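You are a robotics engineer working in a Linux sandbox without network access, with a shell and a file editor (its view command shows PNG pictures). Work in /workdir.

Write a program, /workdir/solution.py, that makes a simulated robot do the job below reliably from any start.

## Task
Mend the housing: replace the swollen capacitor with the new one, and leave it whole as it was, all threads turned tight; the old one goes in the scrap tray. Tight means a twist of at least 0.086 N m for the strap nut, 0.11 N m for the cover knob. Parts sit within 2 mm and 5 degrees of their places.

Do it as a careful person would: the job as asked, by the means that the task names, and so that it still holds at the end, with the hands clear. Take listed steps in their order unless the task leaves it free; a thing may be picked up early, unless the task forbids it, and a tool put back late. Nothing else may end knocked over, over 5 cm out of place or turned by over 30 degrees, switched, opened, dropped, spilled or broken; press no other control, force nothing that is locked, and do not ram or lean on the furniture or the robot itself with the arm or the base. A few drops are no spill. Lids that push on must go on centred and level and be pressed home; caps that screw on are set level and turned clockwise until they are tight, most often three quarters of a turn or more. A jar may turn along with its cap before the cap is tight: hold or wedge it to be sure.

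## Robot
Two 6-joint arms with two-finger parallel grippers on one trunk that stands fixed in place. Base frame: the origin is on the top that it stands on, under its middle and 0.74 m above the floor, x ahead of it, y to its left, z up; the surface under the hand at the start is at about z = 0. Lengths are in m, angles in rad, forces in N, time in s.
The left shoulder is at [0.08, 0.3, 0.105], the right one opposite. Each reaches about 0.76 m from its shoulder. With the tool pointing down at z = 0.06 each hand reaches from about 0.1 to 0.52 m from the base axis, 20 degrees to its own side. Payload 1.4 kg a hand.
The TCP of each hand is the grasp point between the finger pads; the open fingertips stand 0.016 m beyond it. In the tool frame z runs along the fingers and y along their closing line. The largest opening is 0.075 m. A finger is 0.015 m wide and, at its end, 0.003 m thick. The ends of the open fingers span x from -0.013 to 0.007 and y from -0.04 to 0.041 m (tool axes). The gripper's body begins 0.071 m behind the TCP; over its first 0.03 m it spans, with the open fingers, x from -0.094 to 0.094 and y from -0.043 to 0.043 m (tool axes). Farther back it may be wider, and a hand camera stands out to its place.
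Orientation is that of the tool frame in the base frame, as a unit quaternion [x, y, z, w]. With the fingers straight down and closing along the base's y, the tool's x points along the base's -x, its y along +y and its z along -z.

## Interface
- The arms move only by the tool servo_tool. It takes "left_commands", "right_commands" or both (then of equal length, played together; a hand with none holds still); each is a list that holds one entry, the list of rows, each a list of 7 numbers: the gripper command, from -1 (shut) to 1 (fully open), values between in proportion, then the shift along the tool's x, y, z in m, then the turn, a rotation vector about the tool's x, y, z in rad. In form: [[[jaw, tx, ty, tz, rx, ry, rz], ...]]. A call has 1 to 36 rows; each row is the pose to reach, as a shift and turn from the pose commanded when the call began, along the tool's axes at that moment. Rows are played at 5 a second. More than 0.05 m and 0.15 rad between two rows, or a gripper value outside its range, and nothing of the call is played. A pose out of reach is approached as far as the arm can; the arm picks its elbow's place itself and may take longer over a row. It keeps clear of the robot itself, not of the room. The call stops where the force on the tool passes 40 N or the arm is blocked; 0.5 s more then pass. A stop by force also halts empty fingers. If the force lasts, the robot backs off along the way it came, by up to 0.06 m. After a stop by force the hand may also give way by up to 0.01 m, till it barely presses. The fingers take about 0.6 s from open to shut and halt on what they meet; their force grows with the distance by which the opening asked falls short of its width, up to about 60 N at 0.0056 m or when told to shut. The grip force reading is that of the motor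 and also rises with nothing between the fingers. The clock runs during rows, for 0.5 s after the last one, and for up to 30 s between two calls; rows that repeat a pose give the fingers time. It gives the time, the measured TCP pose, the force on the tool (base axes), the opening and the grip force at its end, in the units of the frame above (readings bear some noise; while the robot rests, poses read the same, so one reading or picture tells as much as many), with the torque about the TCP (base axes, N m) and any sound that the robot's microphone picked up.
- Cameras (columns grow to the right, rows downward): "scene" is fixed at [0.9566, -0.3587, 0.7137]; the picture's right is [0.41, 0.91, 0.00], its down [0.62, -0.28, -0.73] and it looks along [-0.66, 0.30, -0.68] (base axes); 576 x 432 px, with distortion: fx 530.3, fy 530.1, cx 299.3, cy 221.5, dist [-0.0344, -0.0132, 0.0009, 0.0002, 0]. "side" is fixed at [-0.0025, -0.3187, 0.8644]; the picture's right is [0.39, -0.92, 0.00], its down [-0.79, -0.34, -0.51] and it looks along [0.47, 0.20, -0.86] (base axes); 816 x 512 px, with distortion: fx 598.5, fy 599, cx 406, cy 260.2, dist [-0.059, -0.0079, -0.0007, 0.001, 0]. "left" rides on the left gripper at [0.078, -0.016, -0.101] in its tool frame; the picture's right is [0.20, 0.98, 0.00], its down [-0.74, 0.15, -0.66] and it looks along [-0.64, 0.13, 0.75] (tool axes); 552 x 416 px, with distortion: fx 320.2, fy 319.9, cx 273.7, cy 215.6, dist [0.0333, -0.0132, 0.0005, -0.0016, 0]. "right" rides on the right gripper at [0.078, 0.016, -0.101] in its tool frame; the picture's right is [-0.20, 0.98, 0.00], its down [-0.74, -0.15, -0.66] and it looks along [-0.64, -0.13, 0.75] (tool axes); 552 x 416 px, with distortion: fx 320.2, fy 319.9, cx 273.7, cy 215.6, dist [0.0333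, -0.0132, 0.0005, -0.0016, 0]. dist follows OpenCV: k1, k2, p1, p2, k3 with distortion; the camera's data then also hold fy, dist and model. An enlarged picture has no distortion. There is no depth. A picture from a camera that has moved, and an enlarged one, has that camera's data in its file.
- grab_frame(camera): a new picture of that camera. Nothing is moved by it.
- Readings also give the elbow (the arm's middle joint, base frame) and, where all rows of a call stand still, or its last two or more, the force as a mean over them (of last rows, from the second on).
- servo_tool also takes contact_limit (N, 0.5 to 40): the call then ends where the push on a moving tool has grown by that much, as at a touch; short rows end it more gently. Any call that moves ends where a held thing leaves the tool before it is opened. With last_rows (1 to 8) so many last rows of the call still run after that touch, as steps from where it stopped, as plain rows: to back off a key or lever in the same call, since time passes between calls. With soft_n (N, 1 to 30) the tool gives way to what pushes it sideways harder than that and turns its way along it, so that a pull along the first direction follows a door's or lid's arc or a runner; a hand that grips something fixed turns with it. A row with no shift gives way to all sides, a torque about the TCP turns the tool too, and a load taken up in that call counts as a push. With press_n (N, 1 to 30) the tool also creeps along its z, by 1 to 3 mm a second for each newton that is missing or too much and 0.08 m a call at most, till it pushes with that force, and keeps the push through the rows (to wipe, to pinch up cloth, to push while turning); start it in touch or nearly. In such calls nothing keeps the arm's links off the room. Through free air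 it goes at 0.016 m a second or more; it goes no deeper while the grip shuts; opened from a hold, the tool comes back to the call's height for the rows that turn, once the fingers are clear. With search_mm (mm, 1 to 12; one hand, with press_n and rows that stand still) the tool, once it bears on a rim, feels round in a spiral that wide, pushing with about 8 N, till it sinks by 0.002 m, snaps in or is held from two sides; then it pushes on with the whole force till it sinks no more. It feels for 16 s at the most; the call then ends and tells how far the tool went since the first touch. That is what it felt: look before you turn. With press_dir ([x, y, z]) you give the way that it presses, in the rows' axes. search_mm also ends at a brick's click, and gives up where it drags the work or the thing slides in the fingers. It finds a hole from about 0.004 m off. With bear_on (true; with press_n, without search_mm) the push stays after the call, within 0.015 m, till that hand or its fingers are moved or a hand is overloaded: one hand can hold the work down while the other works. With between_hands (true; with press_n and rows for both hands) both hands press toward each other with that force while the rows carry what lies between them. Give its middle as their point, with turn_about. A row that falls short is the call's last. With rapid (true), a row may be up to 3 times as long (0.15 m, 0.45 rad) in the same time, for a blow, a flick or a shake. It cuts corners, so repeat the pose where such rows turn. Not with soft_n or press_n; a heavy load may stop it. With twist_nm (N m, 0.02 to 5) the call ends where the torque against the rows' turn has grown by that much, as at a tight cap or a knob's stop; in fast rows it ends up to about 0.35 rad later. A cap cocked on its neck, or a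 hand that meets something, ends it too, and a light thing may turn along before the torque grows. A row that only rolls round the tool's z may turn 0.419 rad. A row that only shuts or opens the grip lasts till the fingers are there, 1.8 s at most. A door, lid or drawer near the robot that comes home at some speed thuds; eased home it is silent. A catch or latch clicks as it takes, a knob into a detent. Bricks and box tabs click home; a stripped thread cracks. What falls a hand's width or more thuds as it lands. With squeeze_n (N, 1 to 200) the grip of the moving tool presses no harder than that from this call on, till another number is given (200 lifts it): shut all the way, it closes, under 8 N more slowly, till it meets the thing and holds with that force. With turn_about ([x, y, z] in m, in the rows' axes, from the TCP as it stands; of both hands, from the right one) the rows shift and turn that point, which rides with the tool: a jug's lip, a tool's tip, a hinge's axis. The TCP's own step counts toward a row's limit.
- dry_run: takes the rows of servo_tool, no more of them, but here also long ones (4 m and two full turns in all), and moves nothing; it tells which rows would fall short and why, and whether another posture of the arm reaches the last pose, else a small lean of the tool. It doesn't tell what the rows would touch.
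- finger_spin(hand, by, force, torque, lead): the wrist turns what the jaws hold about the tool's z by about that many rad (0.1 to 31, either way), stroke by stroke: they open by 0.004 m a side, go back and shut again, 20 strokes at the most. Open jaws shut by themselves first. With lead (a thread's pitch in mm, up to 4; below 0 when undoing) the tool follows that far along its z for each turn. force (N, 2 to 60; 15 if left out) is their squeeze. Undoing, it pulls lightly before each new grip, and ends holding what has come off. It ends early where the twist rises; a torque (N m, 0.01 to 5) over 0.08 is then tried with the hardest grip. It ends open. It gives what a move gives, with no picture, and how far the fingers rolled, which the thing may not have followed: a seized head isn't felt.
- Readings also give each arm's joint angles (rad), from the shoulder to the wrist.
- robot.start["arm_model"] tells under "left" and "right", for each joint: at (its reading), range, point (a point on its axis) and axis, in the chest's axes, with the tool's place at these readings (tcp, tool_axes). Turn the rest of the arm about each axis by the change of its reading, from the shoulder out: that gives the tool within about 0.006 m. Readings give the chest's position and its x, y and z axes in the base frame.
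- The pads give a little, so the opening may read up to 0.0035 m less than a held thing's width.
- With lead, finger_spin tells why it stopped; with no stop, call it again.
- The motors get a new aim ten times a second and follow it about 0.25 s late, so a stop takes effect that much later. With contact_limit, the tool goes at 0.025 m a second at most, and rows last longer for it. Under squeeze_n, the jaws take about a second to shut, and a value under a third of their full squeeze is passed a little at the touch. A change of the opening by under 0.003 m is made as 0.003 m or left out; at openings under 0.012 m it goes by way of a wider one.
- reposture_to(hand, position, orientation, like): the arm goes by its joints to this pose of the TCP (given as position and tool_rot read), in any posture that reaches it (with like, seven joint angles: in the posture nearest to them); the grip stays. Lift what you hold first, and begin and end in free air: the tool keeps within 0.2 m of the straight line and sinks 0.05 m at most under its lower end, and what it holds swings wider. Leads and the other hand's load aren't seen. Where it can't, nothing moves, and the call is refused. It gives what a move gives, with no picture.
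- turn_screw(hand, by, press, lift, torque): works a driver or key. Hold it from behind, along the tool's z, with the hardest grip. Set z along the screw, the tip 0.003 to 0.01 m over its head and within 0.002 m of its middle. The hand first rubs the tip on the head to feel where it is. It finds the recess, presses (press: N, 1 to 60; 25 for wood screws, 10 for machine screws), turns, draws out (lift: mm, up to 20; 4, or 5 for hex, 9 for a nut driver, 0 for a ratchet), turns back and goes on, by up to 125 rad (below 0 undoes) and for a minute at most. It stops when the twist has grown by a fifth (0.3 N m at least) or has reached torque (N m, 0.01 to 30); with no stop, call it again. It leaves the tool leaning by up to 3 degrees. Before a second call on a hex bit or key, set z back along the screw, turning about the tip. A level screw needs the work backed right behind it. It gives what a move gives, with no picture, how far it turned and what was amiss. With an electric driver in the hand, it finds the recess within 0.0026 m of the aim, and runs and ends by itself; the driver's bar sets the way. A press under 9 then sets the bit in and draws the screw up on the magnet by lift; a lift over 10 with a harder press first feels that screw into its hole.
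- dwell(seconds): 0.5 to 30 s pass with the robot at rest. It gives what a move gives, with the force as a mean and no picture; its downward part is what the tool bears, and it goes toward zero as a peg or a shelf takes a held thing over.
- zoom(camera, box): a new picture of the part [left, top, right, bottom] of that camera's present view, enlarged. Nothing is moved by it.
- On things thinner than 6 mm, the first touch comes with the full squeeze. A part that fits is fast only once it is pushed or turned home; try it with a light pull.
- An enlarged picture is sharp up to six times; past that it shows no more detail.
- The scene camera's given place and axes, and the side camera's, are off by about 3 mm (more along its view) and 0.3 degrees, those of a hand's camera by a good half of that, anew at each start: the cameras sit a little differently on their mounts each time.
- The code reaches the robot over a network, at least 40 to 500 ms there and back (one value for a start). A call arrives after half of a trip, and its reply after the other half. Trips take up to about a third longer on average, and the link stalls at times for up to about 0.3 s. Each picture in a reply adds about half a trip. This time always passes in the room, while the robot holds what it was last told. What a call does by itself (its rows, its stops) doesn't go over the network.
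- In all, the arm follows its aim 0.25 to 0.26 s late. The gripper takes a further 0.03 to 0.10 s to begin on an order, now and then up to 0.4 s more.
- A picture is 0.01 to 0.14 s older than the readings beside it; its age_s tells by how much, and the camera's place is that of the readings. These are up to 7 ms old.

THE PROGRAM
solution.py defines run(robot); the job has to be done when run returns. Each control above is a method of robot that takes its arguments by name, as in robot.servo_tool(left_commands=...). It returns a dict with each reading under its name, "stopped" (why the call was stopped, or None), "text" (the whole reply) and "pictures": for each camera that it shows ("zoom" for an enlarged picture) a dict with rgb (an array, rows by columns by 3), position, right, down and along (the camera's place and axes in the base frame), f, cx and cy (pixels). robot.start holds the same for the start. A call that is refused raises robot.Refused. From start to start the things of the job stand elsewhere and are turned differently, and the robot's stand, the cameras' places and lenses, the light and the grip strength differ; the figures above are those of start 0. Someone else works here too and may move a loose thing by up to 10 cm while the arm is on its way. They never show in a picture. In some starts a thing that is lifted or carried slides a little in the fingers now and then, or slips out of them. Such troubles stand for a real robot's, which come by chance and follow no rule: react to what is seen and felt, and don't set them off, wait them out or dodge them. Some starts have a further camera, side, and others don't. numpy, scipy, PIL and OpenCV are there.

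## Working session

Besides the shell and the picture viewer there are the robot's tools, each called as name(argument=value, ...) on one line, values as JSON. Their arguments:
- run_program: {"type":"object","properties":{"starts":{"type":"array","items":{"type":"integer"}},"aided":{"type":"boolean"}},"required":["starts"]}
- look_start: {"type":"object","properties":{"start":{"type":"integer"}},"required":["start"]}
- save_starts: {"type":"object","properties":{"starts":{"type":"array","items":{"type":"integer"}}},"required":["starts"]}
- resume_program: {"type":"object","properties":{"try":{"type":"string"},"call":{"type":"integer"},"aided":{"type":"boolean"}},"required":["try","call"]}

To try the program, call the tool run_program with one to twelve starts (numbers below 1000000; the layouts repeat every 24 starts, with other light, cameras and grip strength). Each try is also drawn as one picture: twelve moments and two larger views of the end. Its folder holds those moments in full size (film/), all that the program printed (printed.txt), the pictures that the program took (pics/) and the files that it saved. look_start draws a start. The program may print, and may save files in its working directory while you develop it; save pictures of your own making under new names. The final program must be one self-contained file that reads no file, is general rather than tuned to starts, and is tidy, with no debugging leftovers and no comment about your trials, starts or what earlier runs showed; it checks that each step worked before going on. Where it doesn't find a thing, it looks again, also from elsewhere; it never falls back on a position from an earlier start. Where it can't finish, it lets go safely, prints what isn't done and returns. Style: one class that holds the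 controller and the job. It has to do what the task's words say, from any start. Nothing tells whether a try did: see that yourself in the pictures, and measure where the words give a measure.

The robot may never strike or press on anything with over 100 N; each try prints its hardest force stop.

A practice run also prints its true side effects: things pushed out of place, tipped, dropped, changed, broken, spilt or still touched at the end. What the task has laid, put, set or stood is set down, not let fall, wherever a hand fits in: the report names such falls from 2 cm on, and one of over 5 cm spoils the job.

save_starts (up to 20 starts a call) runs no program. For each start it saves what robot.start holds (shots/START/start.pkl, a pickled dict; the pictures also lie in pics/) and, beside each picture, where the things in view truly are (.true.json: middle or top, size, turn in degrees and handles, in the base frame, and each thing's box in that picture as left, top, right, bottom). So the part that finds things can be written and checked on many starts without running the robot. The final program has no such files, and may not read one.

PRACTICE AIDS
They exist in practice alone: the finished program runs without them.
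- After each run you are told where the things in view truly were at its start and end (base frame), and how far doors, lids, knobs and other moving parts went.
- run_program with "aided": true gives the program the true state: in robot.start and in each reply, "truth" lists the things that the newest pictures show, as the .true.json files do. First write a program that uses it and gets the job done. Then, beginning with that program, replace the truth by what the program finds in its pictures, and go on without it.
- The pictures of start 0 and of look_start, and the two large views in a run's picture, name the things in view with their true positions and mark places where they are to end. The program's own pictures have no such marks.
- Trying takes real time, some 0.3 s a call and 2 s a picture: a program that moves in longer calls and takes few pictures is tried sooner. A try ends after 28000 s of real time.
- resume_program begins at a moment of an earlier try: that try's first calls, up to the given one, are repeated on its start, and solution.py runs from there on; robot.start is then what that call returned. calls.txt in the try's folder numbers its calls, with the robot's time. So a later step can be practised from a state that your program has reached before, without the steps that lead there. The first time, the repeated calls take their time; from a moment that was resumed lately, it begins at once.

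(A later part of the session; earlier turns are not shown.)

View /workdir/tmp/a.png

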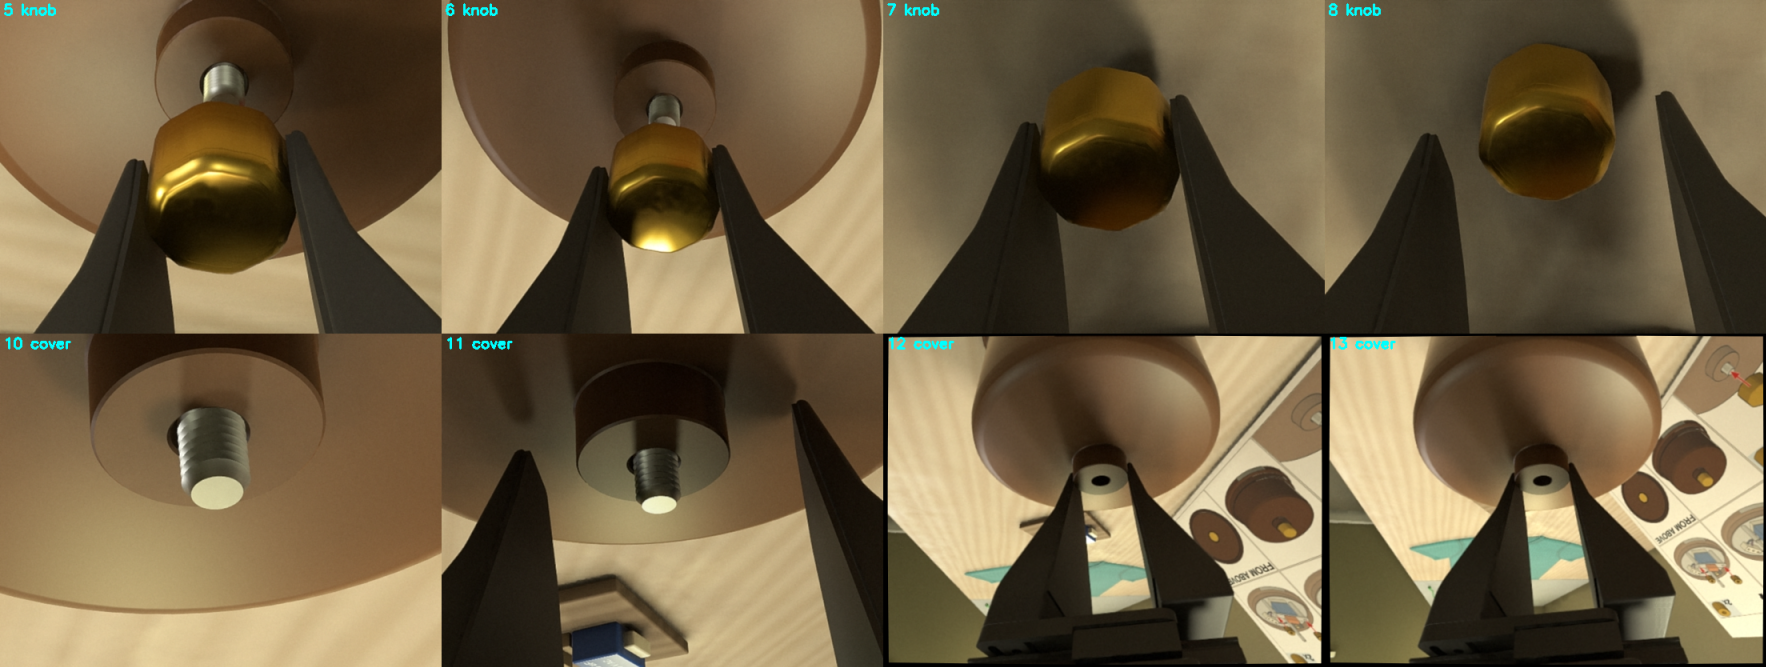

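```bash
cd /workdir && ls -la . src dev && cat mk.sh && cat src/a_geom.py && cat src/b_vision.py
```

```text
.:
total 88
drwxr-xr-x 10 agent agent  4096 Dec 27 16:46 .
drwxr-xr-x 22 root  root   4096 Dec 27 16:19 ..
drwxr-xr-x  2 agent agent  4096 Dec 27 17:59 __pycache__
drwxr-xr-x  2 agent agent  4096 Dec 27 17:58 dev
-rwxr-xr-x  1 agent agent   145 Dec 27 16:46 mk.sh
drwxr-xr-x  2 agent agent  4096 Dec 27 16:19 pics
drwxr-xr-x 35 agent agent  4096 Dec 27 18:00 runs
drwxr-xr-x 66 agent agent  4096 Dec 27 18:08 shots
-rw-r--r--  1 agent agent 39248 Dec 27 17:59 solution.py
drwxr-xr-x  2 agent agent  4096 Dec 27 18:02 src
drwxr-xr-x  3 agent agent  4096 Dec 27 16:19 start0
drwxr-xr-x  2 agent agent  4096 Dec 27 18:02 tmp

dev:
total 100
drwxr-xr-x  2 agent agent 4096 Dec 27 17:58 .
drwxr-xr-x 10 agent agent 4096 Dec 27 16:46 ..
-rw-r--r--  1 agent agent 4314 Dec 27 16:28 base.py
-rw-r--r--  1 agent agent 1032 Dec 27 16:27 edge.py
-rw-r--r--  1 agent agent 1062 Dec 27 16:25 exp1.py
-rw-r--r--  1 agent agent 1265 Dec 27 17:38 exp10.py
-rw-r--r--  1 agent agent  861 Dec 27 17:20 exp11.py
-rw-r--r--  1 agent agent  914 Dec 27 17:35 exp12.py
-rw-r--r--  1 agent agent 1759 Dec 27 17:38 exp13.py
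-rw-r--r--  1 agent agent 2148 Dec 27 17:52 exp14.py
-rw-r--r--  1 agent agent 1298 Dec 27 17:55 exp15.py
-rw-r--r--  1 agent agent  588 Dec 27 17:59 exp16.py
-rw-r--r--  1 agent agent 1227 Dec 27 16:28 exp2.py
-rw-r--r--  1 agent agent  322 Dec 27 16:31 exp3.py
-rw-r--r--  1 agent agent 1045 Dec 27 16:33 exp4.py
-rw-r--r--  1 agent agent  542 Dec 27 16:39 exp5.py
-rw-r--r--  1 agent agent 2461 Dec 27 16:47 exp6.py
-rw-r--r--  1 agent agent 1561 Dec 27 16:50 exp6b.py
-rw-r--r--  1 agent agent 2755 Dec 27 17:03 exp7.py
-rw-r--r--  1 agent agent 1535 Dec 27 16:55 exp8.py
-rw-r--r--  1 agent agent  547 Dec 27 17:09 exp9.py
-rw-r--r--  1 agent agent 2390 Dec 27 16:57 mix.py
-rw-r--r--  1 agent agent 3271 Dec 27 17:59 off.py
-rw-r--r--  1 agent agent 1364 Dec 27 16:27 vis.py

src:
total 52
drwxr-xr-x  2 agent agent  4096 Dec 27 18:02 .
drwxr-xr-x 10 agent agent  4096 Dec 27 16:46 ..
-rw-r--r--  1 agent agent  3986 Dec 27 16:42 a_geom.py
-rw-r--r--  1 agent agent 11525 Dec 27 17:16 b_vision.py
-rw-r--r--  1 agent agent  4526 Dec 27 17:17 c_parts.py
-rw-r--r--  1 agent agent  3150 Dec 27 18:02 d_world.py
-rw-r--r--  1 agent agent 13407 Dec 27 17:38 e_control.py
#!/bin/bash
# mk.sh dev files... -> solution.py
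cd /workdir; cat src/[a-z]_*.py "$@" > solution.py; python3 -m py_compile solution.py && echo ok
"""Replace the swollen capacitor in the switch housing and close the housing again."""
from types import SimpleNamespace

import cv2
import numpy as np
from scipy.spatial.transform import Rotation

MM = 1e-3
DEG = np.pi / 180
EX, EY, EZ = np.eye(3)
JOINTS = [0, 1, 3, 4, 5, 6]  # the readings that belong to real joints


# ------------------------------------------------------------------ geometry

def rot(vector):
    return cv2.Rodrigues(np.asarray(vector, float))[0]


def rotvec(matrix):
    return Rotation.from_matrix(matrix[:3, :3]).as_rotvec()


def pose(position=(0, 0, 0), rotation=np.eye(3)):
    matrix = np.eye(4)
    matrix[:3, :3] = rotation
    matrix[:3, 3] = position
    return matrix


def inverse(matrix):
    return pose(-matrix[:3, :3].T @ matrix[:3, 3], matrix[:3, :3].T)


def carry(matrix, points):
    return np.asarray(points, float) @ matrix[:3, :3].T + matrix[:3, 3]


def shifted(matrix, shift):
    return pose(matrix[:3, 3] + shift, matrix[:3, :3])


def nudged(matrix, step):
    """The pose shifted by step[:3] and turned about its own origin by step[3:], in base axes."""
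    return pose(matrix[:3, 3] + step[:3], rot(step[3:]) @ matrix[:3, :3])


def difference(goal, start):
    """The step that nudges start into goal."""
    return np.r_[goal[:3, 3] - start[:3, 3], rotvec(goal[:3, :3] @ start[:3, :3].T)]


def unit(vectors):
    vectors = np.asarray(vectors, float)
    return vectors / np.maximum(np.linalg.norm(vectors, axis=-1, keepdims=True), 1e-12)


def heading(vector):
    return np.arctan2(vector[1], vector[0])


def level(angle):
    return np.array([np.cos(angle), np.sin(angle), 0.0])


def wrap(angle, period=2 * np.pi):
    return (angle + period / 2) % period - period / 2


def upright(position, yaw=0.0):
    return pose(position, rot(EZ * yaw))


def tool_down(position, yaw, lean=0.0, toward=None):
    """A tool pose whose camera faces yaw, with the fingers leaning from the vertical toward a heading."""
    axis = level((yaw if toward is None else toward) - np.pi / 2)
    return pose(position, rot(axis * lean) @ rot(EZ * yaw) @ np.diag([-1.0, 1.0, -1.0]))


def corners(low, high):
    return np.array([[x, y, z] for x in (low[0], high[0]) for y in (low[1], high[1]) for z in (low[2], high[2])], float)


def chain(arm, q):
    """The tool pose, and a point on each joint axis and its direction, at joint angles q."""
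    turn, shift, points, axes = np.eye(3), np.zeros(3), [], []
    for point, axis, angle in zip(arm.points, arm.axes, q - arm.at):
        points.append(turn @ point + shift)
        axes.append(turn @ axis)
        turn = turn @ rot(axis * angle)
        shift = points[-1] - turn @ point
    return pose(shift, turn) @ arm.tool, np.array(points), np.array(axes)


def jacobian(tip, points, axes):
    return np.vstack([np.cross(axes, tip - points).T, axes.T])


def solve_joints(arm, goal, q, margin=0.03):
    """Joint angles near q that put the tool at goal, or None."""
    weight = np.array([1, 1, 1, 0.2, 0.2, 0.2])
    before = np.inf
    for count in range(40):
        tool, points, axes = chain(arm, q)
        error = difference(goal, tool) * weight
        size = np.linalg.norm(error)
        if size < 0.02 * MM:
            return q
        if count > 6 and size > 0.97 * before:
            break
        before = size
        rates = jacobian(tool[:3, 3], points, axes) * weight[:, None]
        step = np.linalg.solve(rates.T @ rates + 1e-5 * np.eye(6), rates.T @ error)
        q = np.clip(q + step / max(1, 2 * np.abs(step).max()), arm.low + margin, arm.high - margin)
    return None


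def gravity_torques(tool, points, axes):
    """Roughly what the arm's own weight asks of each joint."""
    centres = np.vstack([points[0], (points[1:5] + points[2:6]) / 2, points[5] + 0.03 * tool[:3, 2]])
    weights = -9.81 * np.array([0, 1.2, 0.9, 0.4, 0.35, 0.6])[:, None] * EZ
    return np.array([axes[j] @ np.cross(centres[j:] - points[j], weights[j:]).sum(0) for j in range(6)])


# ------------------------------------------------------------------ pictures

def make_view(picture):
    """A picture without distortion, with its camera's pose and lens."""
    rgb = picture["rgb"]
    focal = np.array([picture["f"], picture.get("fy", picture["f"])], float)
    centre = np.array([picture["cx"], picture["cy"]], float)
    if picture.get("dist") is not None:
        lens = np.array([[focal[0], 0, centre[0]], [0, focal[1], centre[1]], [0, 0, 1]])
        rgb = cv2.undistort(rgb, lens, np.asarray(picture["dist"], float))
    axes = Rotation.from_matrix(np.array([picture["right"], picture["down"], picture["along"]]).T).as_matrix()
    image = cv2.GaussianBlur(np.log(rgb.astype(np.float32) + 16), (0, 0), 0.9)
    return SimpleNamespace(rgb=rgb, image=image, focal=focal, centre=centre, size=np.array(rgb.shape[1::-1]),
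                           pose=pose(picture["position"], axes), blind=np.zeros(rgb.shape[:2], np.uint8))


def project(view, points):
    local = carry(inverse(view.pose), points)
    return local[..., :2] / np.maximum(local[..., 2:], 1e-4) * view.focal + view.centre


def back_project(view, pixels, height):
    """Where the rays through these pixels meet a level plane."""
    flat = (np.asarray(pixels, float) - view.centre) / view.focal
    rays = np.concatenate([flat, np.ones_like(flat[..., :1])], -1) @ view.pose[:3, :3].T
    return view.pose[:3, 3] + rays * ((height - view.pose[2, 3]) / np.minimum(rays[..., 2:], -1e-3))


def sample(image, pixels, method=cv2.INTER_LINEAR):
    grid = np.clip(pixels, -1e4, 1e4).astype(np.float32).reshape(len(pixels), -1, 2)
    values = cv2.remap(image, grid[..., 0], grid[..., 1], method, borderMode=cv2.BORDER_REPLICATE)
    return values.reshape(pixels.shape[:-1] + image.shape[2:])


def in_sight(view, pixels, margin=4):
    inside = np.all((pixels > margin) & (pixels < view.size - 1 - margin), axis=-1)
    return inside & (sample(view.blind, pixels, cv2.INTER_NEAREST) == 0)


def paint(view, mask, points, grow=0):
    """Mark the convex outline of these points in a mask of the view."""
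    hull = cv2.convexHull(np.clip(project(view, points), -2e4, 2e4).round().astype(np.int32))
    cv2.fillConvexPoly(mask, hull, 1)
    if grow >= 1:
        cv2.polylines(mask, [hull], True, 1, int(2 * grow))


# An outline is an array of rows: point, tangent, outward direction, polarity (1: brighter outside, 0: either).

def edge(start, end, outward, polarity=0, spacing=1.5 * MM):
    start, end = np.asarray(start, float), np.asarray(end, float)
    count = max(2, int(np.linalg.norm(end - start) / spacing + 0.37))
    points = start + (end - start) * (np.arange(count)[:, None] + 0.5) / count
    return np.c_[points, np.tile(np.r_[unit(end - start), unit(outward), polarity], (count, 1))]


def ring(centre, radius, eye, count, polarity=0, side="all", rounding=0.0):
    """A level circle: all of it, its 'near' or 'far' half, or the 'brow' of a rounded upper edge."""
    angles = (np.arange(count) + 0.5) * 2 * np.pi / count
    out = np.c_[np.cos(angles), np.sin(angles), 0 * angles]
    along = np.cross(EZ, out)
    points = np.asarray(centre, float) + radius * out
    sight = unit(eye - points)
    facing = (sight * out).sum(1)
    if side == "brow":
        out = unit(np.cross(along, sight))
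        points = points + rounding * out
    keep = {"all": facing > -2, "near": facing > 0.04, "far": facing < -0.04, "brow": facing < 0.0}[side]
    return np.c_[points, along, out, np.full(count, polarity)][keep]


def flanks(centre, radius, low, high, eye, polarity=0, spacing=1.5 * MM):
    """The two sides of an upright cylinder."""
    offset = eye[:2] - centre[:2]
    if np.linalg.norm(offset) < 1.05 * radius:
        return np.zeros((0, 10))
    spread = np.arccos(radius / np.linalg.norm(offset))
    sides = [level(heading(offset) + sign * spread) for sign in (1, -1)]
    foot = np.r_[centre[:2], 0]
    return np.vstack([edge(foot + radius * out + low * EZ, foot + radius * out + high * EZ, out, polarity, spacing) for out in sides])


def block(place, size, eye, polarity=0, rounding=0.0, creases=False, spacing=1.5 * MM):
    """The contour of a box with rounded edges, centred at place; with creases, also the edges between seen faces."""
    half, local = np.asarray(size) / 2, carry(inverse(place), eye)
    parts = [np.zeros((0, 10))]
    for along in range(3):
        for signs in ((1, 1), (1, -1), (-1, 1), (-1, -1)):
            faces = np.delete(np.eye(3), along, 0) * np.array(signs)[:, None]
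            middle, reach = faces.sum(0) * (half - rounding), np.eye(3)[along] * (half[along] - rounding - 0.5 * MM)
            seen = faces @ (local - middle) > 0
            if seen.sum() == 1:
                out = unit(np.cross(reach, local - middle))
                out *= np.sign(out @ faces.sum(0))
                parts.append(edge(middle + rounding * out - reach, middle + rounding * out + reach, out, polarity, spacing))
            elif seen.all() and creases:
                out = unit(faces.sum(0))
                parts.append(edge(middle + rounding * out - reach, middle + rounding * out + reach, faces[0] - faces[1], 0, spacing))
    return placed(place, np.vstack(parts))


def placed(place, outline):
    return np.c_[carry(place, outline[:, :3]), outline[:, 3:6] @ place[:3, :3].T, outline[:, 6:9] @ place[:3, :3].T, outline[:, 9]]


def unhidden(outline, eye, cylinders=(), boxes=()):
    """The part of an outline that no upright cylinder (x, y, radius, low, high) or box (place, size) hides."""
    points = outline[:, :3]
    rays = eye - points + 1e-9
    seen = np.ones(len(points), bool)
    for x, y, radius, low, high in cylinders:
        limits = np.sort((np.array([low, high]) - points[:, 2:]) / rays[:, 2:], axis=1).clip(0, 1)
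        flat = points[:, :2] - (x, y)
        nearest = np.clip(-(flat * rays[:, :2]).sum(1) / (rays[:, :2] ** 2).sum(1), limits[:, 0], limits[:, 1])
        seen &= (limits[:, 1] <= limits[:, 0]) | (np.linalg.norm(flat + nearest[:, None] * rays[:, :2], axis=1) > radius)
    for place, size in boxes:
        local, turned = carry(inverse(place), points), rays @ place[:3, :3]
        limits = np.sort([(sign * np.asarray(size) / 2 - local) / turned for sign in (-1, 1)], axis=0)
        seen &= limits[0].max(1).clip(0, 1) >= limits[1].min(1).clip(0, 1)
    return outline[seen]


def trace(view, shape, place):
    """The visible points of a shape at this place, their pixels, their normals in the picture and polarities."""
    outline = shape(carry(inverse(place), view.pose[:3, 3]))
    points = carry(place, outline[:, :3])
    pixels = project(view, points)
    along = project(view, points + 1e-4 * outline[:, 3:6] @ place[:3, :3].T) - pixels
    out = project(view, points + 1e-4 * outline[:, 6:9] @ place[:3, :3].T) - pixels
    normals = unit(along[:, ::-1] * (1, -1))
    normals *= np.where((normals * out).sum(1) < 0, -1, 1)[:, None]
    seen = in_sight(view, pixels) if len(pixels) else np.zeros(0, bool)
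    return points[seen], pixels[seen], normals[seen], outline[seen, 9]


def edge_strength(slopes, polarity):
    """How clear an edge these colour slopes make, from 0 to 1."""
    size = np.sqrt((slopes ** 2).mean(-1))
    size = np.where(polarity * slopes.mean(-1) < 0, 0, size)
    return size / (size + 0.05)


def measure_edges(view, shape, place, reach):
    """For each point of the shape, how far the nearest clear edge lies (m), and how a nudge of the shape changes that."""
    points, pixels, normals, polarity = trace(view, shape, place)
    if len(points) < 3:
        return np.zeros((0, 6)), np.zeros(0), np.zeros(0), np.zeros(0)
    local = carry(inverse(view.pose), points)
    grain = local[:, 2] / view.focal[0]
    steps = np.arange(-1, 1.001, 1 / np.ceil(max(2.5, reach / np.median(grain)) * 1.5))
    span = np.maximum(2.5, reach / grain)
    line = pixels[:, None] + (steps * span[:, None])[..., None] * normals[:, None]
    sideways = normals[:, None, ::-1] * (1, -1)
    profile = sum(sample(view.image, line + k * sideways, cv2.INTER_CUBIC) for k in (-2, -0.7, 0.7, 2)) / 4
    spacing = span * (steps[1] - steps[0])
    strength = edge_strength(np.gradient(profile, axis=1) / spacing[:, None, None], polarity[:, None])
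    left, middle, right = strength[:, :-2], strength[:, 1:-1], strength[:, 2:]
    peaks = np.where((middle >= left) & (middle > right), middle * (1 - 0.4 * steps[1:-1] ** 2), 0)
    rows, best = np.arange(len(points)), peaks.argmax(1)
    left, middle, right = left[rows, best], middle[rows, best], right[rows, best]
    fine = np.clip(0.5 * (left - right) / np.minimum(left - 2 * middle + right, -1e-9), -0.5, 0.5)
    gaps = (steps[best + 1] * span + fine * spacing) * grain
    rates = np.c_[normals, -(normals * local[:, :2]).sum(1) / local[:, 2]] @ view.pose[:3, :3].T
    rates = np.c_[rates, np.cross(points - place[:3, 3], rates)]
    return rates, gaps, np.clip((peaks[rows, best] - 0.15) / 0.3, 0, 1), grain


def fit_shape(views, shape, place, spread, reaches, prior=None):
    """Refine a shape's place by the edges in these views; spread is the doubt about each of its six freedoms."""
    prior = place if prior is None else prior
    stiffness = np.diag(1 / np.square(spread))
    information, support, count = np.zeros((6, 6)), 0.0, 0
    for reach in reaches:
        rates, gaps, clarity, grain = map(np.concatenate, zip(*(measure_edges(view, shape, place, reach) for view in views)))
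        count = len(gaps)
        if count < 6:
            break
        noise = np.hypot(np.hypot(0.4 * grain, 0.08 * MM), reach / 12)
        step = np.zeros(6)
        for tolerance in (8, 4, 2.5, 2, 2):
            agreement = 1 / (1 + ((gaps - rates @ step) / (tolerance * noise)) ** 2) ** 2
            weighted = rates.T * (clarity * agreement / noise ** 2) / 4
            information = weighted @ rates
            step = np.linalg.solve(information + stiffness, weighted @ gaps + stiffness @ difference(prior, place))
        place = nudged(place, step)
        support = (clarity * (np.abs(gaps - rates @ step) < 3 * noise)).mean()
    return SimpleNamespace(place=place, information=information, support=support, count=count)


def shift_scores(view, shape, place, shifts, blur=1.0):
    """How well the shape's outline meets edges when it is moved in the picture by each of these pixel shifts."""
    _, pixels, normals, polarity = trace(view, shape, place)
    if len(pixels) < 6:
        return np.zeros(len(shifts))
    cache = view.__dict__.setdefault("slopes", {})
    if blur not in cache:
        soft = cv2.GaussianBlur(view.image, (0, 0), blur)
        cache[blur] = [cv2.Sobel(soft, cv2.CV_32F, dx, 1 - dx) * np.float32(np.hypot(1, blur) / 8) for dx in (1, 0)]
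    moved = pixels[:, None] + shifts
    slopes = sum(sample(part, moved) * normals[:, k, None, None].astype(np.float32) for k, part in enumerate(cache[blur]))
    return edge_strength(slopes, polarity[:, None]).mean(0)


def slide_shape(view, shape, place, reach, count=12):
    """Slide a shape across the line of sight to where its outline meets the most edges; gives place and score."""
    grain = carry(inverse(view.pose), place[:3, 3])[2] / view.focal[0]
    steps = np.linspace(-1, 1, 2 * count + 1) * reach / grain
    shifts = np.stack(np.meshgrid(steps, steps), -1).reshape(-1, 2)
    scores = shift_scores(view, shape, place, shifts, max(1.0, round(0.5 * (steps[1] - steps[0]))))
    return shifted(place, view.pose[:3, :2] @ shifts[scores.argmax()] * grain), scores.max()
```

```bash
cd /workdir && cat src/c_parts.py src/d_world.py src/e_control.py
```

```text
# ------------------------------------------------------------------ the hand and the parts, as outlines seen from an eye

TIP = 15.5 * MM  # how far the fingertips stand beyond the TCP


def finger_outline(gap):
    def shape(eye):
        parts = []
        for side in (1, -1):
            def at(x, depth, z):
                return np.array([x * MM, side * (gap / 2 + depth * MM), z * MM])
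            parts.append(edge(at(6, 3.3, 11), at(6, 7.7, -13), side * EY, 1))
            parts.append(edge(at(5, 0.3, 15.9), at(5, 1.7, 15.9), EZ, 1, 0.4 * MM))
            if side * eye[1] < gap / 2 - 6 * MM:
                parts.append(edge(at(-7.9, 0, 12), at(-27.1, 0.5, -10), -side * EY, 1))
                parts.append(edge(at(4, 0, 14.6), at(-2.5, 0, 14.6), -side * EY, 1))
        return np.vstack(parts)
    return shape


FINGER = [(15.9, -6, 2.5), (-15.5, -32, 8), (-38, -55, 17), (-49, -96, 22), (-66, -96, 22)]  # z, back edge and thickness in mm


def finger_solids(gap):
    """Convex pieces that cover the fingers and the slide behind them, in the tool frame."""
    pieces = [corners((-0.096, -0.06, -0.09), (-0.003, 0.06, -0.066))]
    for side in (1, -1):
        slabs = [np.array([[x * MM, side * (gap / 2 + depth * MM), z * MM] for x in (7, back) for depth in (0, thick)])
                 for z, back, thick in FINGER]
        pieces += [np.vstack(pair) for pair in zip(slabs, slabs[1:])]
    return pieces


# The housing's frame lies on the table under its middle, with x along the strap.
CENTRE = np.zeros(3)
STUDS = np.array([[-31.25, -31.25, 0], [31.25, -31.25, 0]]) * MM
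SOCKET = STUDS.mean(0)
SWITCH = upright(np.array([-26.3, 28.2, 23.6]) * MM, 35.3 * DEG), np.array([23.4, 19.4, 17.2]) * MM
TERMINAL = upright(np.array([27.3, 28.3, 21.2]) * MM, -35.3 * DEG), np.array([30.4, 14, 12.4]) * MM
STRAP_GRIP = upright(SOCKET + 63.4 * MM * EZ), np.array([23.7, 11.8, 11]) * MM


def grown(box, margin):
    return box[0], box[1] + 2 * margin


def foot_outline(eye):
    return np.vstack([ring(EZ * 0.3 * MM, 70 * MM, eye, 150, 1, "near"),
                      ring(EZ * 10.6 * MM, 66.05 * MM, eye, 150, 1, "brow", 4.37 * MM)])


def closed_outline(eye):
    outline = np.vstack([foot_outline(eye),
                         ring(EZ * 69.13 * MM, 55.19 * MM, eye, 150, 1, "brow", 7 * MM),
                         ring(EZ * 26.9 * MM, 64.9 * MM, eye, 150, 1, "near"),
                         ring(EZ * 76 * MM, 14 * MM, eye, 40, 1, "near")])
    return unhidden(outline, eye, [(0, 0, 0.0605, 0, 0.0715), (0, 0, 0.016, 0.082, 0.108), (0, 0, 0.0632, 0, 0.024)])


def open_outline(inside):
    """The open housing with these parts in it."""
    post = [(0, 0, 0.0048, 0.015, 0.0975)]
    pillars = [(x, y, 0.0054, 0.015, 0.055) for x, y, _ in STUDS]
    nuts = [(x, y, 0.0098, 0.057, 0.071) for k, (x, y, _) in enumerate(STUDS) if f"nut {k}" in inside]
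    loose = [(upright(SOCKET + 0.036 * EZ), (0.045, 0.026, 0.04))] if "capacitor" in inside else []
    if "strap" in inside:
        loose += [(upright(SOCKET + 0.0565 * EZ), (0.076, 0.015, 0.004)), grown(STRAP_GRIP, MM)]

    def shape(eye):
        rim = np.vstack([unhidden(foot_outline(eye), eye, [(0, 0, 0.0665, 0.02, 0.025)]),
                         ring(EZ * 23.4 * MM, 66 * MM, eye, 150, 1, "brow", MM),
                         ring(EZ * 23.35 * MM, 63 * MM, eye, 120, -1, "near"),
                         ring(EZ * 14.9 * MM, 62 * MM, eye, 120, -1, "far")])
        blocks = np.vstack([block(*SWITCH, eye, 1, MM), block(*TERMINAL, eye, 0, 0.7 * MM, True),
                            ring(SWITCH[0][:3, 3] + 12.6 * MM * EZ, 3.8 * MM, eye, 16, -1, "far")])
        stem = np.vstack([flanks(CENTRE, 3.9 * MM, 0.025, 0.082, eye, 0, 2 * MM), flanks(CENTRE, 4.1 * MM, 0.087, 0.094, eye, 0, MM),
                          ring(EZ * 0.097, 3.1 * MM, eye, 16)])
        legs = np.vstack([flanks(stud, 4.8 * MM, 0.025, 0.054, eye, 0, 2 * MM) for stud in STUDS])
        parts = [unhidden(rim, eye, post + pillars + nuts, loose + [grown(SWITCH, MM), grown(TERMINAL, MM)]),
                 unhidden(blocks[blocks[:, 2] > 0.017], eye, post + pillars + nuts, loose),
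                 unhidden(stem, eye, pillars + nuts, loose), unhidden(legs, eye, post + nuts, loose)]
        parts += [unhidden(ring((x, y, 69.7 * MM), 8.65 * MM, eye, 32, 0, "far"), eye, post) for x, y, *_ in nuts]
        if "strap" in inside:
            parts.append(unhidden(block(*STRAP_GRIP, eye, 0, MM), eye, post + nuts))
        return np.vstack(parts)
    return shape

# ------------------------------------------------------------------ room to move

# A solid is a pose and a size: a radius for a ball, radius and height for a cylinder, or the three sides of a box.

def drum(x, y, radius, low, high):
    return pose(np.array([x, y, (low + high) / 2]) * MM), np.array([radius, high - low]) * MM


def brick(x, y, length, width, low, high):
    return pose(np.array([x, y, (low + high) / 2]) * MM), np.array([length, width, high - low]) * MM


def distances(points, solid):
    place, size = solid
    local = (points - place[:3, 3]) @ place[:3, :3]
    if len(size) == 1:
        return np.linalg.norm(local, axis=1) - size[0]
    if len(size) == 2:
        beyond = np.c_[np.hypot(local[:, 0], local[:, 1]) - size[0], np.abs(local[:, 2]) - size[1] / 2]
    else:
        beyond = np.abs(local) - size / 2
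    return np.linalg.norm(beyond.clip(0), axis=1) + beyond.max(1).clip(max=0)


def skin(solid, spacing):
    """Points on the surface of a solid."""
    place, size = solid
    half = size / 2 if len(size) == 3 else np.r_[size[0], size[0], size[-1] / len(size)]
    grid = np.stack(np.meshgrid(*(np.linspace(-1, 1, int(2 * side / spacing) + 2) for side in half)), -1).reshape(-1, 3)
    grid = grid[np.abs(grid).max(1) == 1]
    if len(size) < 3:
        curved = grid[:, :4 - len(size)]
        curved[:] = unit(curved) * np.abs(curved).max(1, keepdims=True)
    return carry(place, grid * half)


def hand_skin(mount):
    """Points on the hand in the tool frame, each with the way in which it moves as the fingers open."""
    depths, backs, thicknesses = np.array(FINGER[::-1]).T
    levels = np.r_[np.arange(15.9, -22, -3), np.arange(-26, -64, -6)]
    finger = np.vstack([skin(brick((7 + back) / 2, thick / 2, 7 - back, thick, z, z), (3 if z > -22 else 7) * MM)
                        for z, back, thick in zip(levels, np.interp(levels, depths, backs), np.interp(levels, depths, thicknesses))])
    finger = np.unique(finger, axis=0)
    stalk = np.linspace((0, 0, -0.1), mount[:3, 3] - 0.012 * mount[:3, 2], 8)
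    body = np.vstack([skin(brick(-44, 0, 104, 86, -90, -62), 12 * MM), skin(drum(-44, 0, 32, -150, -90), 20 * MM),
                      skin((mount @ pose((0, 0, -0.012)), np.full(3, 0.026)), 10 * MM), stalk + 0.008 * EZ])
    return np.vstack([np.c_[finger, np.ones(len(finger))], np.c_[finger * (1, -1, 1), -np.ones(len(finger))], np.c_[body, np.zeros(len(body))]])


LINK = 0.045  # radius of the arm's links


def link_points(points):
    """Points along the arm, from above the shoulder to the wrist."""
    return np.vstack([np.linspace(points[1], points[2], 7)[3:], np.linspace(points[2], points[3], 7)[1:], points[4:]])


def clearance(points, solids, horizon=0.05):
    """The least distance from these points to the solids, as far as it is under the horizon."""
    middle = (points.min(0) + points.max(0)) / 2
    spread = np.linalg.norm(points - middle, axis=1).max()
    near = [solid for solid in solids if np.linalg.norm(solid[0][:3, 3] - middle) < spread + horizon + np.linalg.norm(solid[1])]
    return min([horizon] + [distances(points, solid).min() for solid in near])


# ------------------------------------------------------------------ the job

class Unfinished(Exception):
    """A step could not be done."""


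# What the readings miss, and where the housing stands: joint offsets, joint flex per N m, play of the base joint,
# shift and turn of the hand's camera, and the housing's x, y and yaw.
FIX_GUESS = np.r_[np.zeros(6), np.array([0.05, 0.12, 0.3, 1.1, -0.12]) * DEG, np.zeros(9)]
FIX_DOUBT = np.r_[np.array([1.5, 1.5, 1.5, 2, 2, 3, 0.03, 0.05, 0.1, 0.3, 0.05]) * DEG, [0.3 * MM] * 3, [0.15 * DEG] * 3, 4 * MM, 4 * MM, 3]
SLACK = np.array([3.5, 6.5, 9, 5.5, 2, 4]) * 1e-3  # how far each joint trails its command


class Job:
    def __init__(self, robot):
        self.robot = robot
        self.reading = robot.start
        self.arms = {side: self.read_arm(side) for side in ("left", "right")}
        self.arm = self.arms["right"]
        self.sightings = []

    # -------------------------------------------------------------- readings

    def read_arm(self, side):
        start = self.robot.start
        model = start["arm_model"][side]
        chest = pose(start["chest position"], np.array(start["chest axes"], float).T)
        limits = np.array(model["range"])[JOINTS]
        tool = pose(model["tcp"], Rotation.from_matrix(np.array(model["tool_axes"]).T).as_matrix())
        arm = SimpleNamespace(side=side, at=np.array(model["at"])[JOINTS], low=limits[:, 0], high=limits[:, 1],
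                              points=carry(chest, np.array(model["point"])[JOINTS]), tool=chest @ tool,
                              axes=unit(np.array(model["axis"])[JOINTS]) @ chest[:3, :3].T,
                              jaw=1.0, sense=0.0, lead=np.zeros(6), guess=FIX_GUESS.copy(), fix=FIX_GUESS.copy())
        arm.mount = inverse(self.read_pose(arm)) @ make_view(start["pictures"][side]).pose
        return arm

    def value(self, name, arm=None):
        return np.asarray(self.reading[f"{(arm or self.arm).side}_{name}"], float)

    def joints(self, arm=None):
        return self.value("joint angles", arm)[JOINTS]

    def gap(self):
        return float(self.value("finger_gap"))

    def read_pose(self, arm=None):
        arm = arm or self.arm
        return pose(self.value("position", arm), chain(arm, self.joints(arm))[0][:3, :3])

    def fine_joints(self):
        """The joint readings, refined by the finer reading of the hand's position."""
        q = self.joints()
        tool, points, axes = chain(self.arm, q)
        return q + np.linalg.pinv(jacobian(tool[:3, 3], points, axes)[:3], 0.05) @ (self.value("position") - tool[:3, 3])

    def bending(self, q, sense):
        """How the first eleven corrections act on the joint angles."""
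        torques = gravity_torques(*chain(self.arm, q))
        return np.c_[np.eye(6), np.diag(torques)[:, 1:5], np.eye(6)[0] * sense]

    def true_pose(self, q, read=None, sense=None):
        bend = self.bending(q, self.arm.sense if sense is None else sense)
        tool = chain(self.arm, q + bend @ self.arm.fix[:11])[0]
        return tool if read is None else tool @ inverse(chain(self.arm, q)[0]) @ read

    def tool(self):
        """Where the hand truly is, as far as is known."""
        return self.true_pose(self.joints(), self.read_pose())

    def camera_mount(self):
        return nudged(self.arm.mount, self.arm.fix[11:17])

    def housing(self):
        x, y, yaw = self.arm.fix[17:]
        return upright((x, y, 0), yaw)

    def joints_for(self, goal, near=None, margin=0.03):
        """The joint readings at which the hand truly is at goal, or None."""
        arm = self.arm
        q = self.joints() if near is None else near
        for _ in range(2):
            error = self.bending(q, arm.sense) @ arm.fix[:11]
            true_arm = SimpleNamespace(**{**vars(arm), "at": arm.at - error})
            q = solve_joints(true_arm, goal, q, margin)
            if q is None:
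                break
        return q

    def outward(self, point):
        return heading(point - self.arm.points[0])

    def steepest(self, point, yaw=None, least=0.0):
        """The most upright pose in which the hand comfortably reaches a point, or None."""
        out = self.outward(point)
        for lean in np.arange(least, 1.2, 0.05):
            goal = tool_down(point, out if yaw is None else yaw, lean, out)
            if self.joints_for(goal, self.posture_toward(point), 0.05) is not None:
                return goal
        return None

    def posture_toward(self, point):
        """An ordinary posture turned toward a point, to begin a search from."""
        q = self.arm.at.copy()
        q[0] += self.arm.axes[0, 2] * wrap(self.outward(point) - self.outward(self.arm.tool[:3, 3]))
        return q

    # -------------------------------------------------------------- looking

    def look(self, point=None, radius=None):
        """A view from the hand, enlarged to this radius round a point if one is given, with the fingers masked."""
        side = self.arm.side
        if point is None:
            picture = self.robot.grab_frame(camera=side)["pictures"][side]
        else:
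            lens = make_view(self.robot.start["pictures"][side])
            lens.pose = self.tool() @ self.camera_mount()
            picture = self.enlarge(side, lens, point, radius)
        view = make_view(picture)
        view.q, view.sense, view.gap = self.joints(), self.arm.sense, self.gap()
        view.read = view.pose @ inverse(self.arm.mount)
        self.place_view(view)
        for solid in finger_solids(view.gap):
            paint(view, view.blind, carry(view.tool, solid), 0.011 * view.focal[0])
        return view

    def enlarge(self, camera, lens, point, radius):
        half = max(radius * lens.focal[0] / np.linalg.norm(point - lens.pose[:3, 3]), lens.size[1] / 12)
        half = np.minimum(half * lens.size / lens.size[1], lens.size / 2)
        middle = np.clip(project(lens, point), half, lens.size - half)
        box = [int(round(value)) for value in np.r_[middle - half, middle + half]]
        return self.robot.zoom(camera=camera, box=box)["pictures"]["zoom"]

    def place_view(self, view):
        view.tool = self.true_pose(view.q, view.read, view.sense)
        view.pose = view.tool @ self.camera_mount()

    def find_camera(self):
        """Find from the outline of the open fingers where the camera sits on the hand."""
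        view = self.look(self.tool()[:3, 3], 0.045)
        view.pose, view.blind = self.arm.mount, np.zeros_like(view.blind)
        shape = finger_outline(view.gap)
        place, _ = slide_shape(view, shape, np.eye(4), 5 * MM)
        fit = fit_shape([view], shape, place, np.r_[[3 * MM] * 3, [1e-5] * 3], np.array([2, 1, 0.6, 0.5]) * MM, np.eye(4))
        if fit.support > 0.6:
            self.arm.guess[11:14] = self.arm.fix[11:14] = -fit.place[:3, 3]
        return fit.support > 0.6

    def note_housing(self, view, fit, round_only):
        """Take a sighting of the housing into the arm's corrections."""
        turn = np.kron(np.eye(2), view.pose[:3, :3])
        self.sightings.append(SimpleNamespace(q=view.q, sense=view.sense, read=view.read, round_only=round_only,
                                              seen=inverse(view.pose) @ fit.place, information=turn.T @ fit.information @ turn))
        self.calibrate(view.q)
        self.place_view(view)

    def calibrate(self, near):
        """Fit the corrections to all sightings, trusting most the recent ones from postures like this one."""
        arm = self.arm
        for _ in range(3):
            normal = np.diag(1 / FIX_DOUBT ** 2)
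            target = normal @ (arm.guess - arm.fix)
            housing = self.housing()
            for age, sighting in enumerate(self.sightings[::-1][:60]):
                bend = self.bending(sighting.q, sighting.sense)
                tool, points, axes = chain(arm, sighting.q + bend @ arm.fix[:11])
                tool = tool @ inverse(chain(arm, sighting.q)[0]) @ sighting.read
                camera = tool @ self.camera_mount()
                place = camera @ sighting.seen
                if sighting.round_only:
                    place = place @ upright((0, 0, 0), heading(place[:3, :3].T @ housing[:3, 0]))
                by_joints = jacobian(place[:3, 3], points, axes)
                by_turn = jacobian(place[:3, 3], camera[:3, 3], tool[:3, :3].T)
                rates = np.c_[by_joints @ bend, np.r_[tool[:3, :3], np.zeros((3, 3))], by_turn, -np.eye(6)[:, [0, 1, 5]]]
                turn = np.kron(np.eye(2), camera[:3, :3])
                spread = np.linalg.inv(turn @ sighting.information @ turn.T + 1e-3 * np.eye(6))
                slack = (0.01 + min(0.09, 0.3 * np.abs(sighting.q - near).max() + 0.02 * age)) * DEG
                weight = np.linalg.inv(spread + by_joints @ by_joints.T * slack ** 2 + np.diag([0.1 * MM] * 3 + [0.1 * DEG] * 3) ** 2)
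                error = difference(housing, place)
                sighting.misfit = error @ weight @ error
                weight /= 1 + sighting.misfit / 60
                normal += rates.T @ weight @ rates
                target += rates.T @ weight @ error
            arm.fix += np.linalg.solve(normal, target)

    # -------------------------------------------------------------- moving

    def command(self, rows, bound=False, **options):
        """Play rows, and keep track of how far each joint's command leads the joint; bound: something holds the hand."""
        arm, before = self.arm, self.fine_joints()
        aim = chain(arm, before + arm.lead)[0] @ pose(rows[-1][1:4], rot(rows[-1][4:]))
        self.reading = self.robot.servo_tool(**{f"{arm.side}_commands": [rows]}, **options)
        after = self.fine_joints()
        arm.sense = float(np.clip(arm.sense + (after[0] - before[0]) / 0.003, -1, 1))
        aimed = None if self.reading["stopped"] else solve_joints(arm, aim, after, -0.1)
        arm.lead = np.zeros(6) if aimed is None else aimed - after
        if not bound:
            arm.lead = np.clip(arm.lead, -SLACK, SLACK)
        return self.reading["stopped"]

    def play(self, path, **options):
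        """Move through these joint readings, taking up the joints' slack; gives the reason if the move is cut short."""
        arm = self.arm
        last, lead, poses = self.fine_joints(), np.clip(arm.lead, -SLACK, SLACK), []
        for q in path:
            lead, last = np.clip(lead + 1.5 * (q - last), -SLACK, SLACK), q
            poses.append(chain(arm, np.clip(q + lead, arm.low, arm.high))[0])
        while poses:
            origin = inverse(chain(arm, self.fine_joints() + arm.lead)[0])
            steps, last = [], np.eye(4)
            while poses and len(steps) < 33 and np.linalg.norm(rotvec(origin @ poses[0])) < 3.0:
                goal = origin @ poses.pop(0)
                step = difference(goal, last)
                count = int(max(np.linalg.norm(step[:3]) / 0.048, np.linalg.norm(step[3:]) / (0.44 if "rapid" in options else 0.148))) + 1
                steps += [nudged(last, step * (k + 1) / count) for k in range(count)]
                last = goal
            stopped = self.command([[arm.jaw, *step[:3, 3].tolist(), *rotvec(step).tolist()] for step in steps], **options)
            if stopped:
                return stopped
        return None

    def straight(self, goal, pace=0.03, start=None, near=None):
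        """Joint readings along a straight line to goal, or None where the arm cannot follow it."""
        start = self.tool() if start is None else start
        step = difference(goal, start)
        count = int(max(np.linalg.norm(step[:3]) / pace, np.linalg.norm(step[3:]) / min(0.13, 20 * pace))) + 1
        path = []
        for k in range(count):
            near = self.joints_for(nudged(start, step * (k + 1) / count), near, 0.005)
            if near is None:
                return None
            path.append(near)
        return path

    def slide(self, goal, pace=0.03, **options):
        path = self.straight(goal, pace)
        if path is None:
            raise Unfinished("a place is out of the arm's reach")
        return self.play(path, **options)

    def settle(self, goal, tolerance=0.5 * MM, tries=4):
        """Creep to goal until the hand rests within tolerance of it."""
        for _ in range(tries):
            error = difference(goal, self.tool())
            if np.linalg.norm(error[:3]) + 0.03 * np.linalg.norm(error[3:]) < tolerance:
                break
            self.slide(goal)

    def sweep(self, q0, q1):
        """Joint readings in even steps from one posture to another."""
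        fine = [chain(self.arm, q0 + (q1 - q0) * share)[0] for share in np.linspace(0, 1, 9)]
        steps = np.array([difference(b, a) for a, b in zip(fine, fine[1:])])
        length = max(np.linalg.norm(steps[:, :3], axis=1).max() / 0.04, np.linalg.norm(steps[:, 3:], axis=1).max() / 0.13)
        count = int(max(8 * length, np.abs(q1 - q0).max() / 0.16)) + 1
        return [q0 + (q1 - q0) * (k + 1) / count for k in range(count)]

    def set_jaw(self, opening=None, squeeze=None, bound=False):
        """Open the fingers to this width, or shut them with this force."""
        self.arm.jaw = -1.0 if opening is None else float(np.clip(opening / 0.0375 - 1, -1, 1))
        self.command([[self.arm.jaw, 0, 0, 0, 0, 0, 0]], bound, **({} if squeeze is None else {"squeeze_n": squeeze}))
        return self.gap()
```

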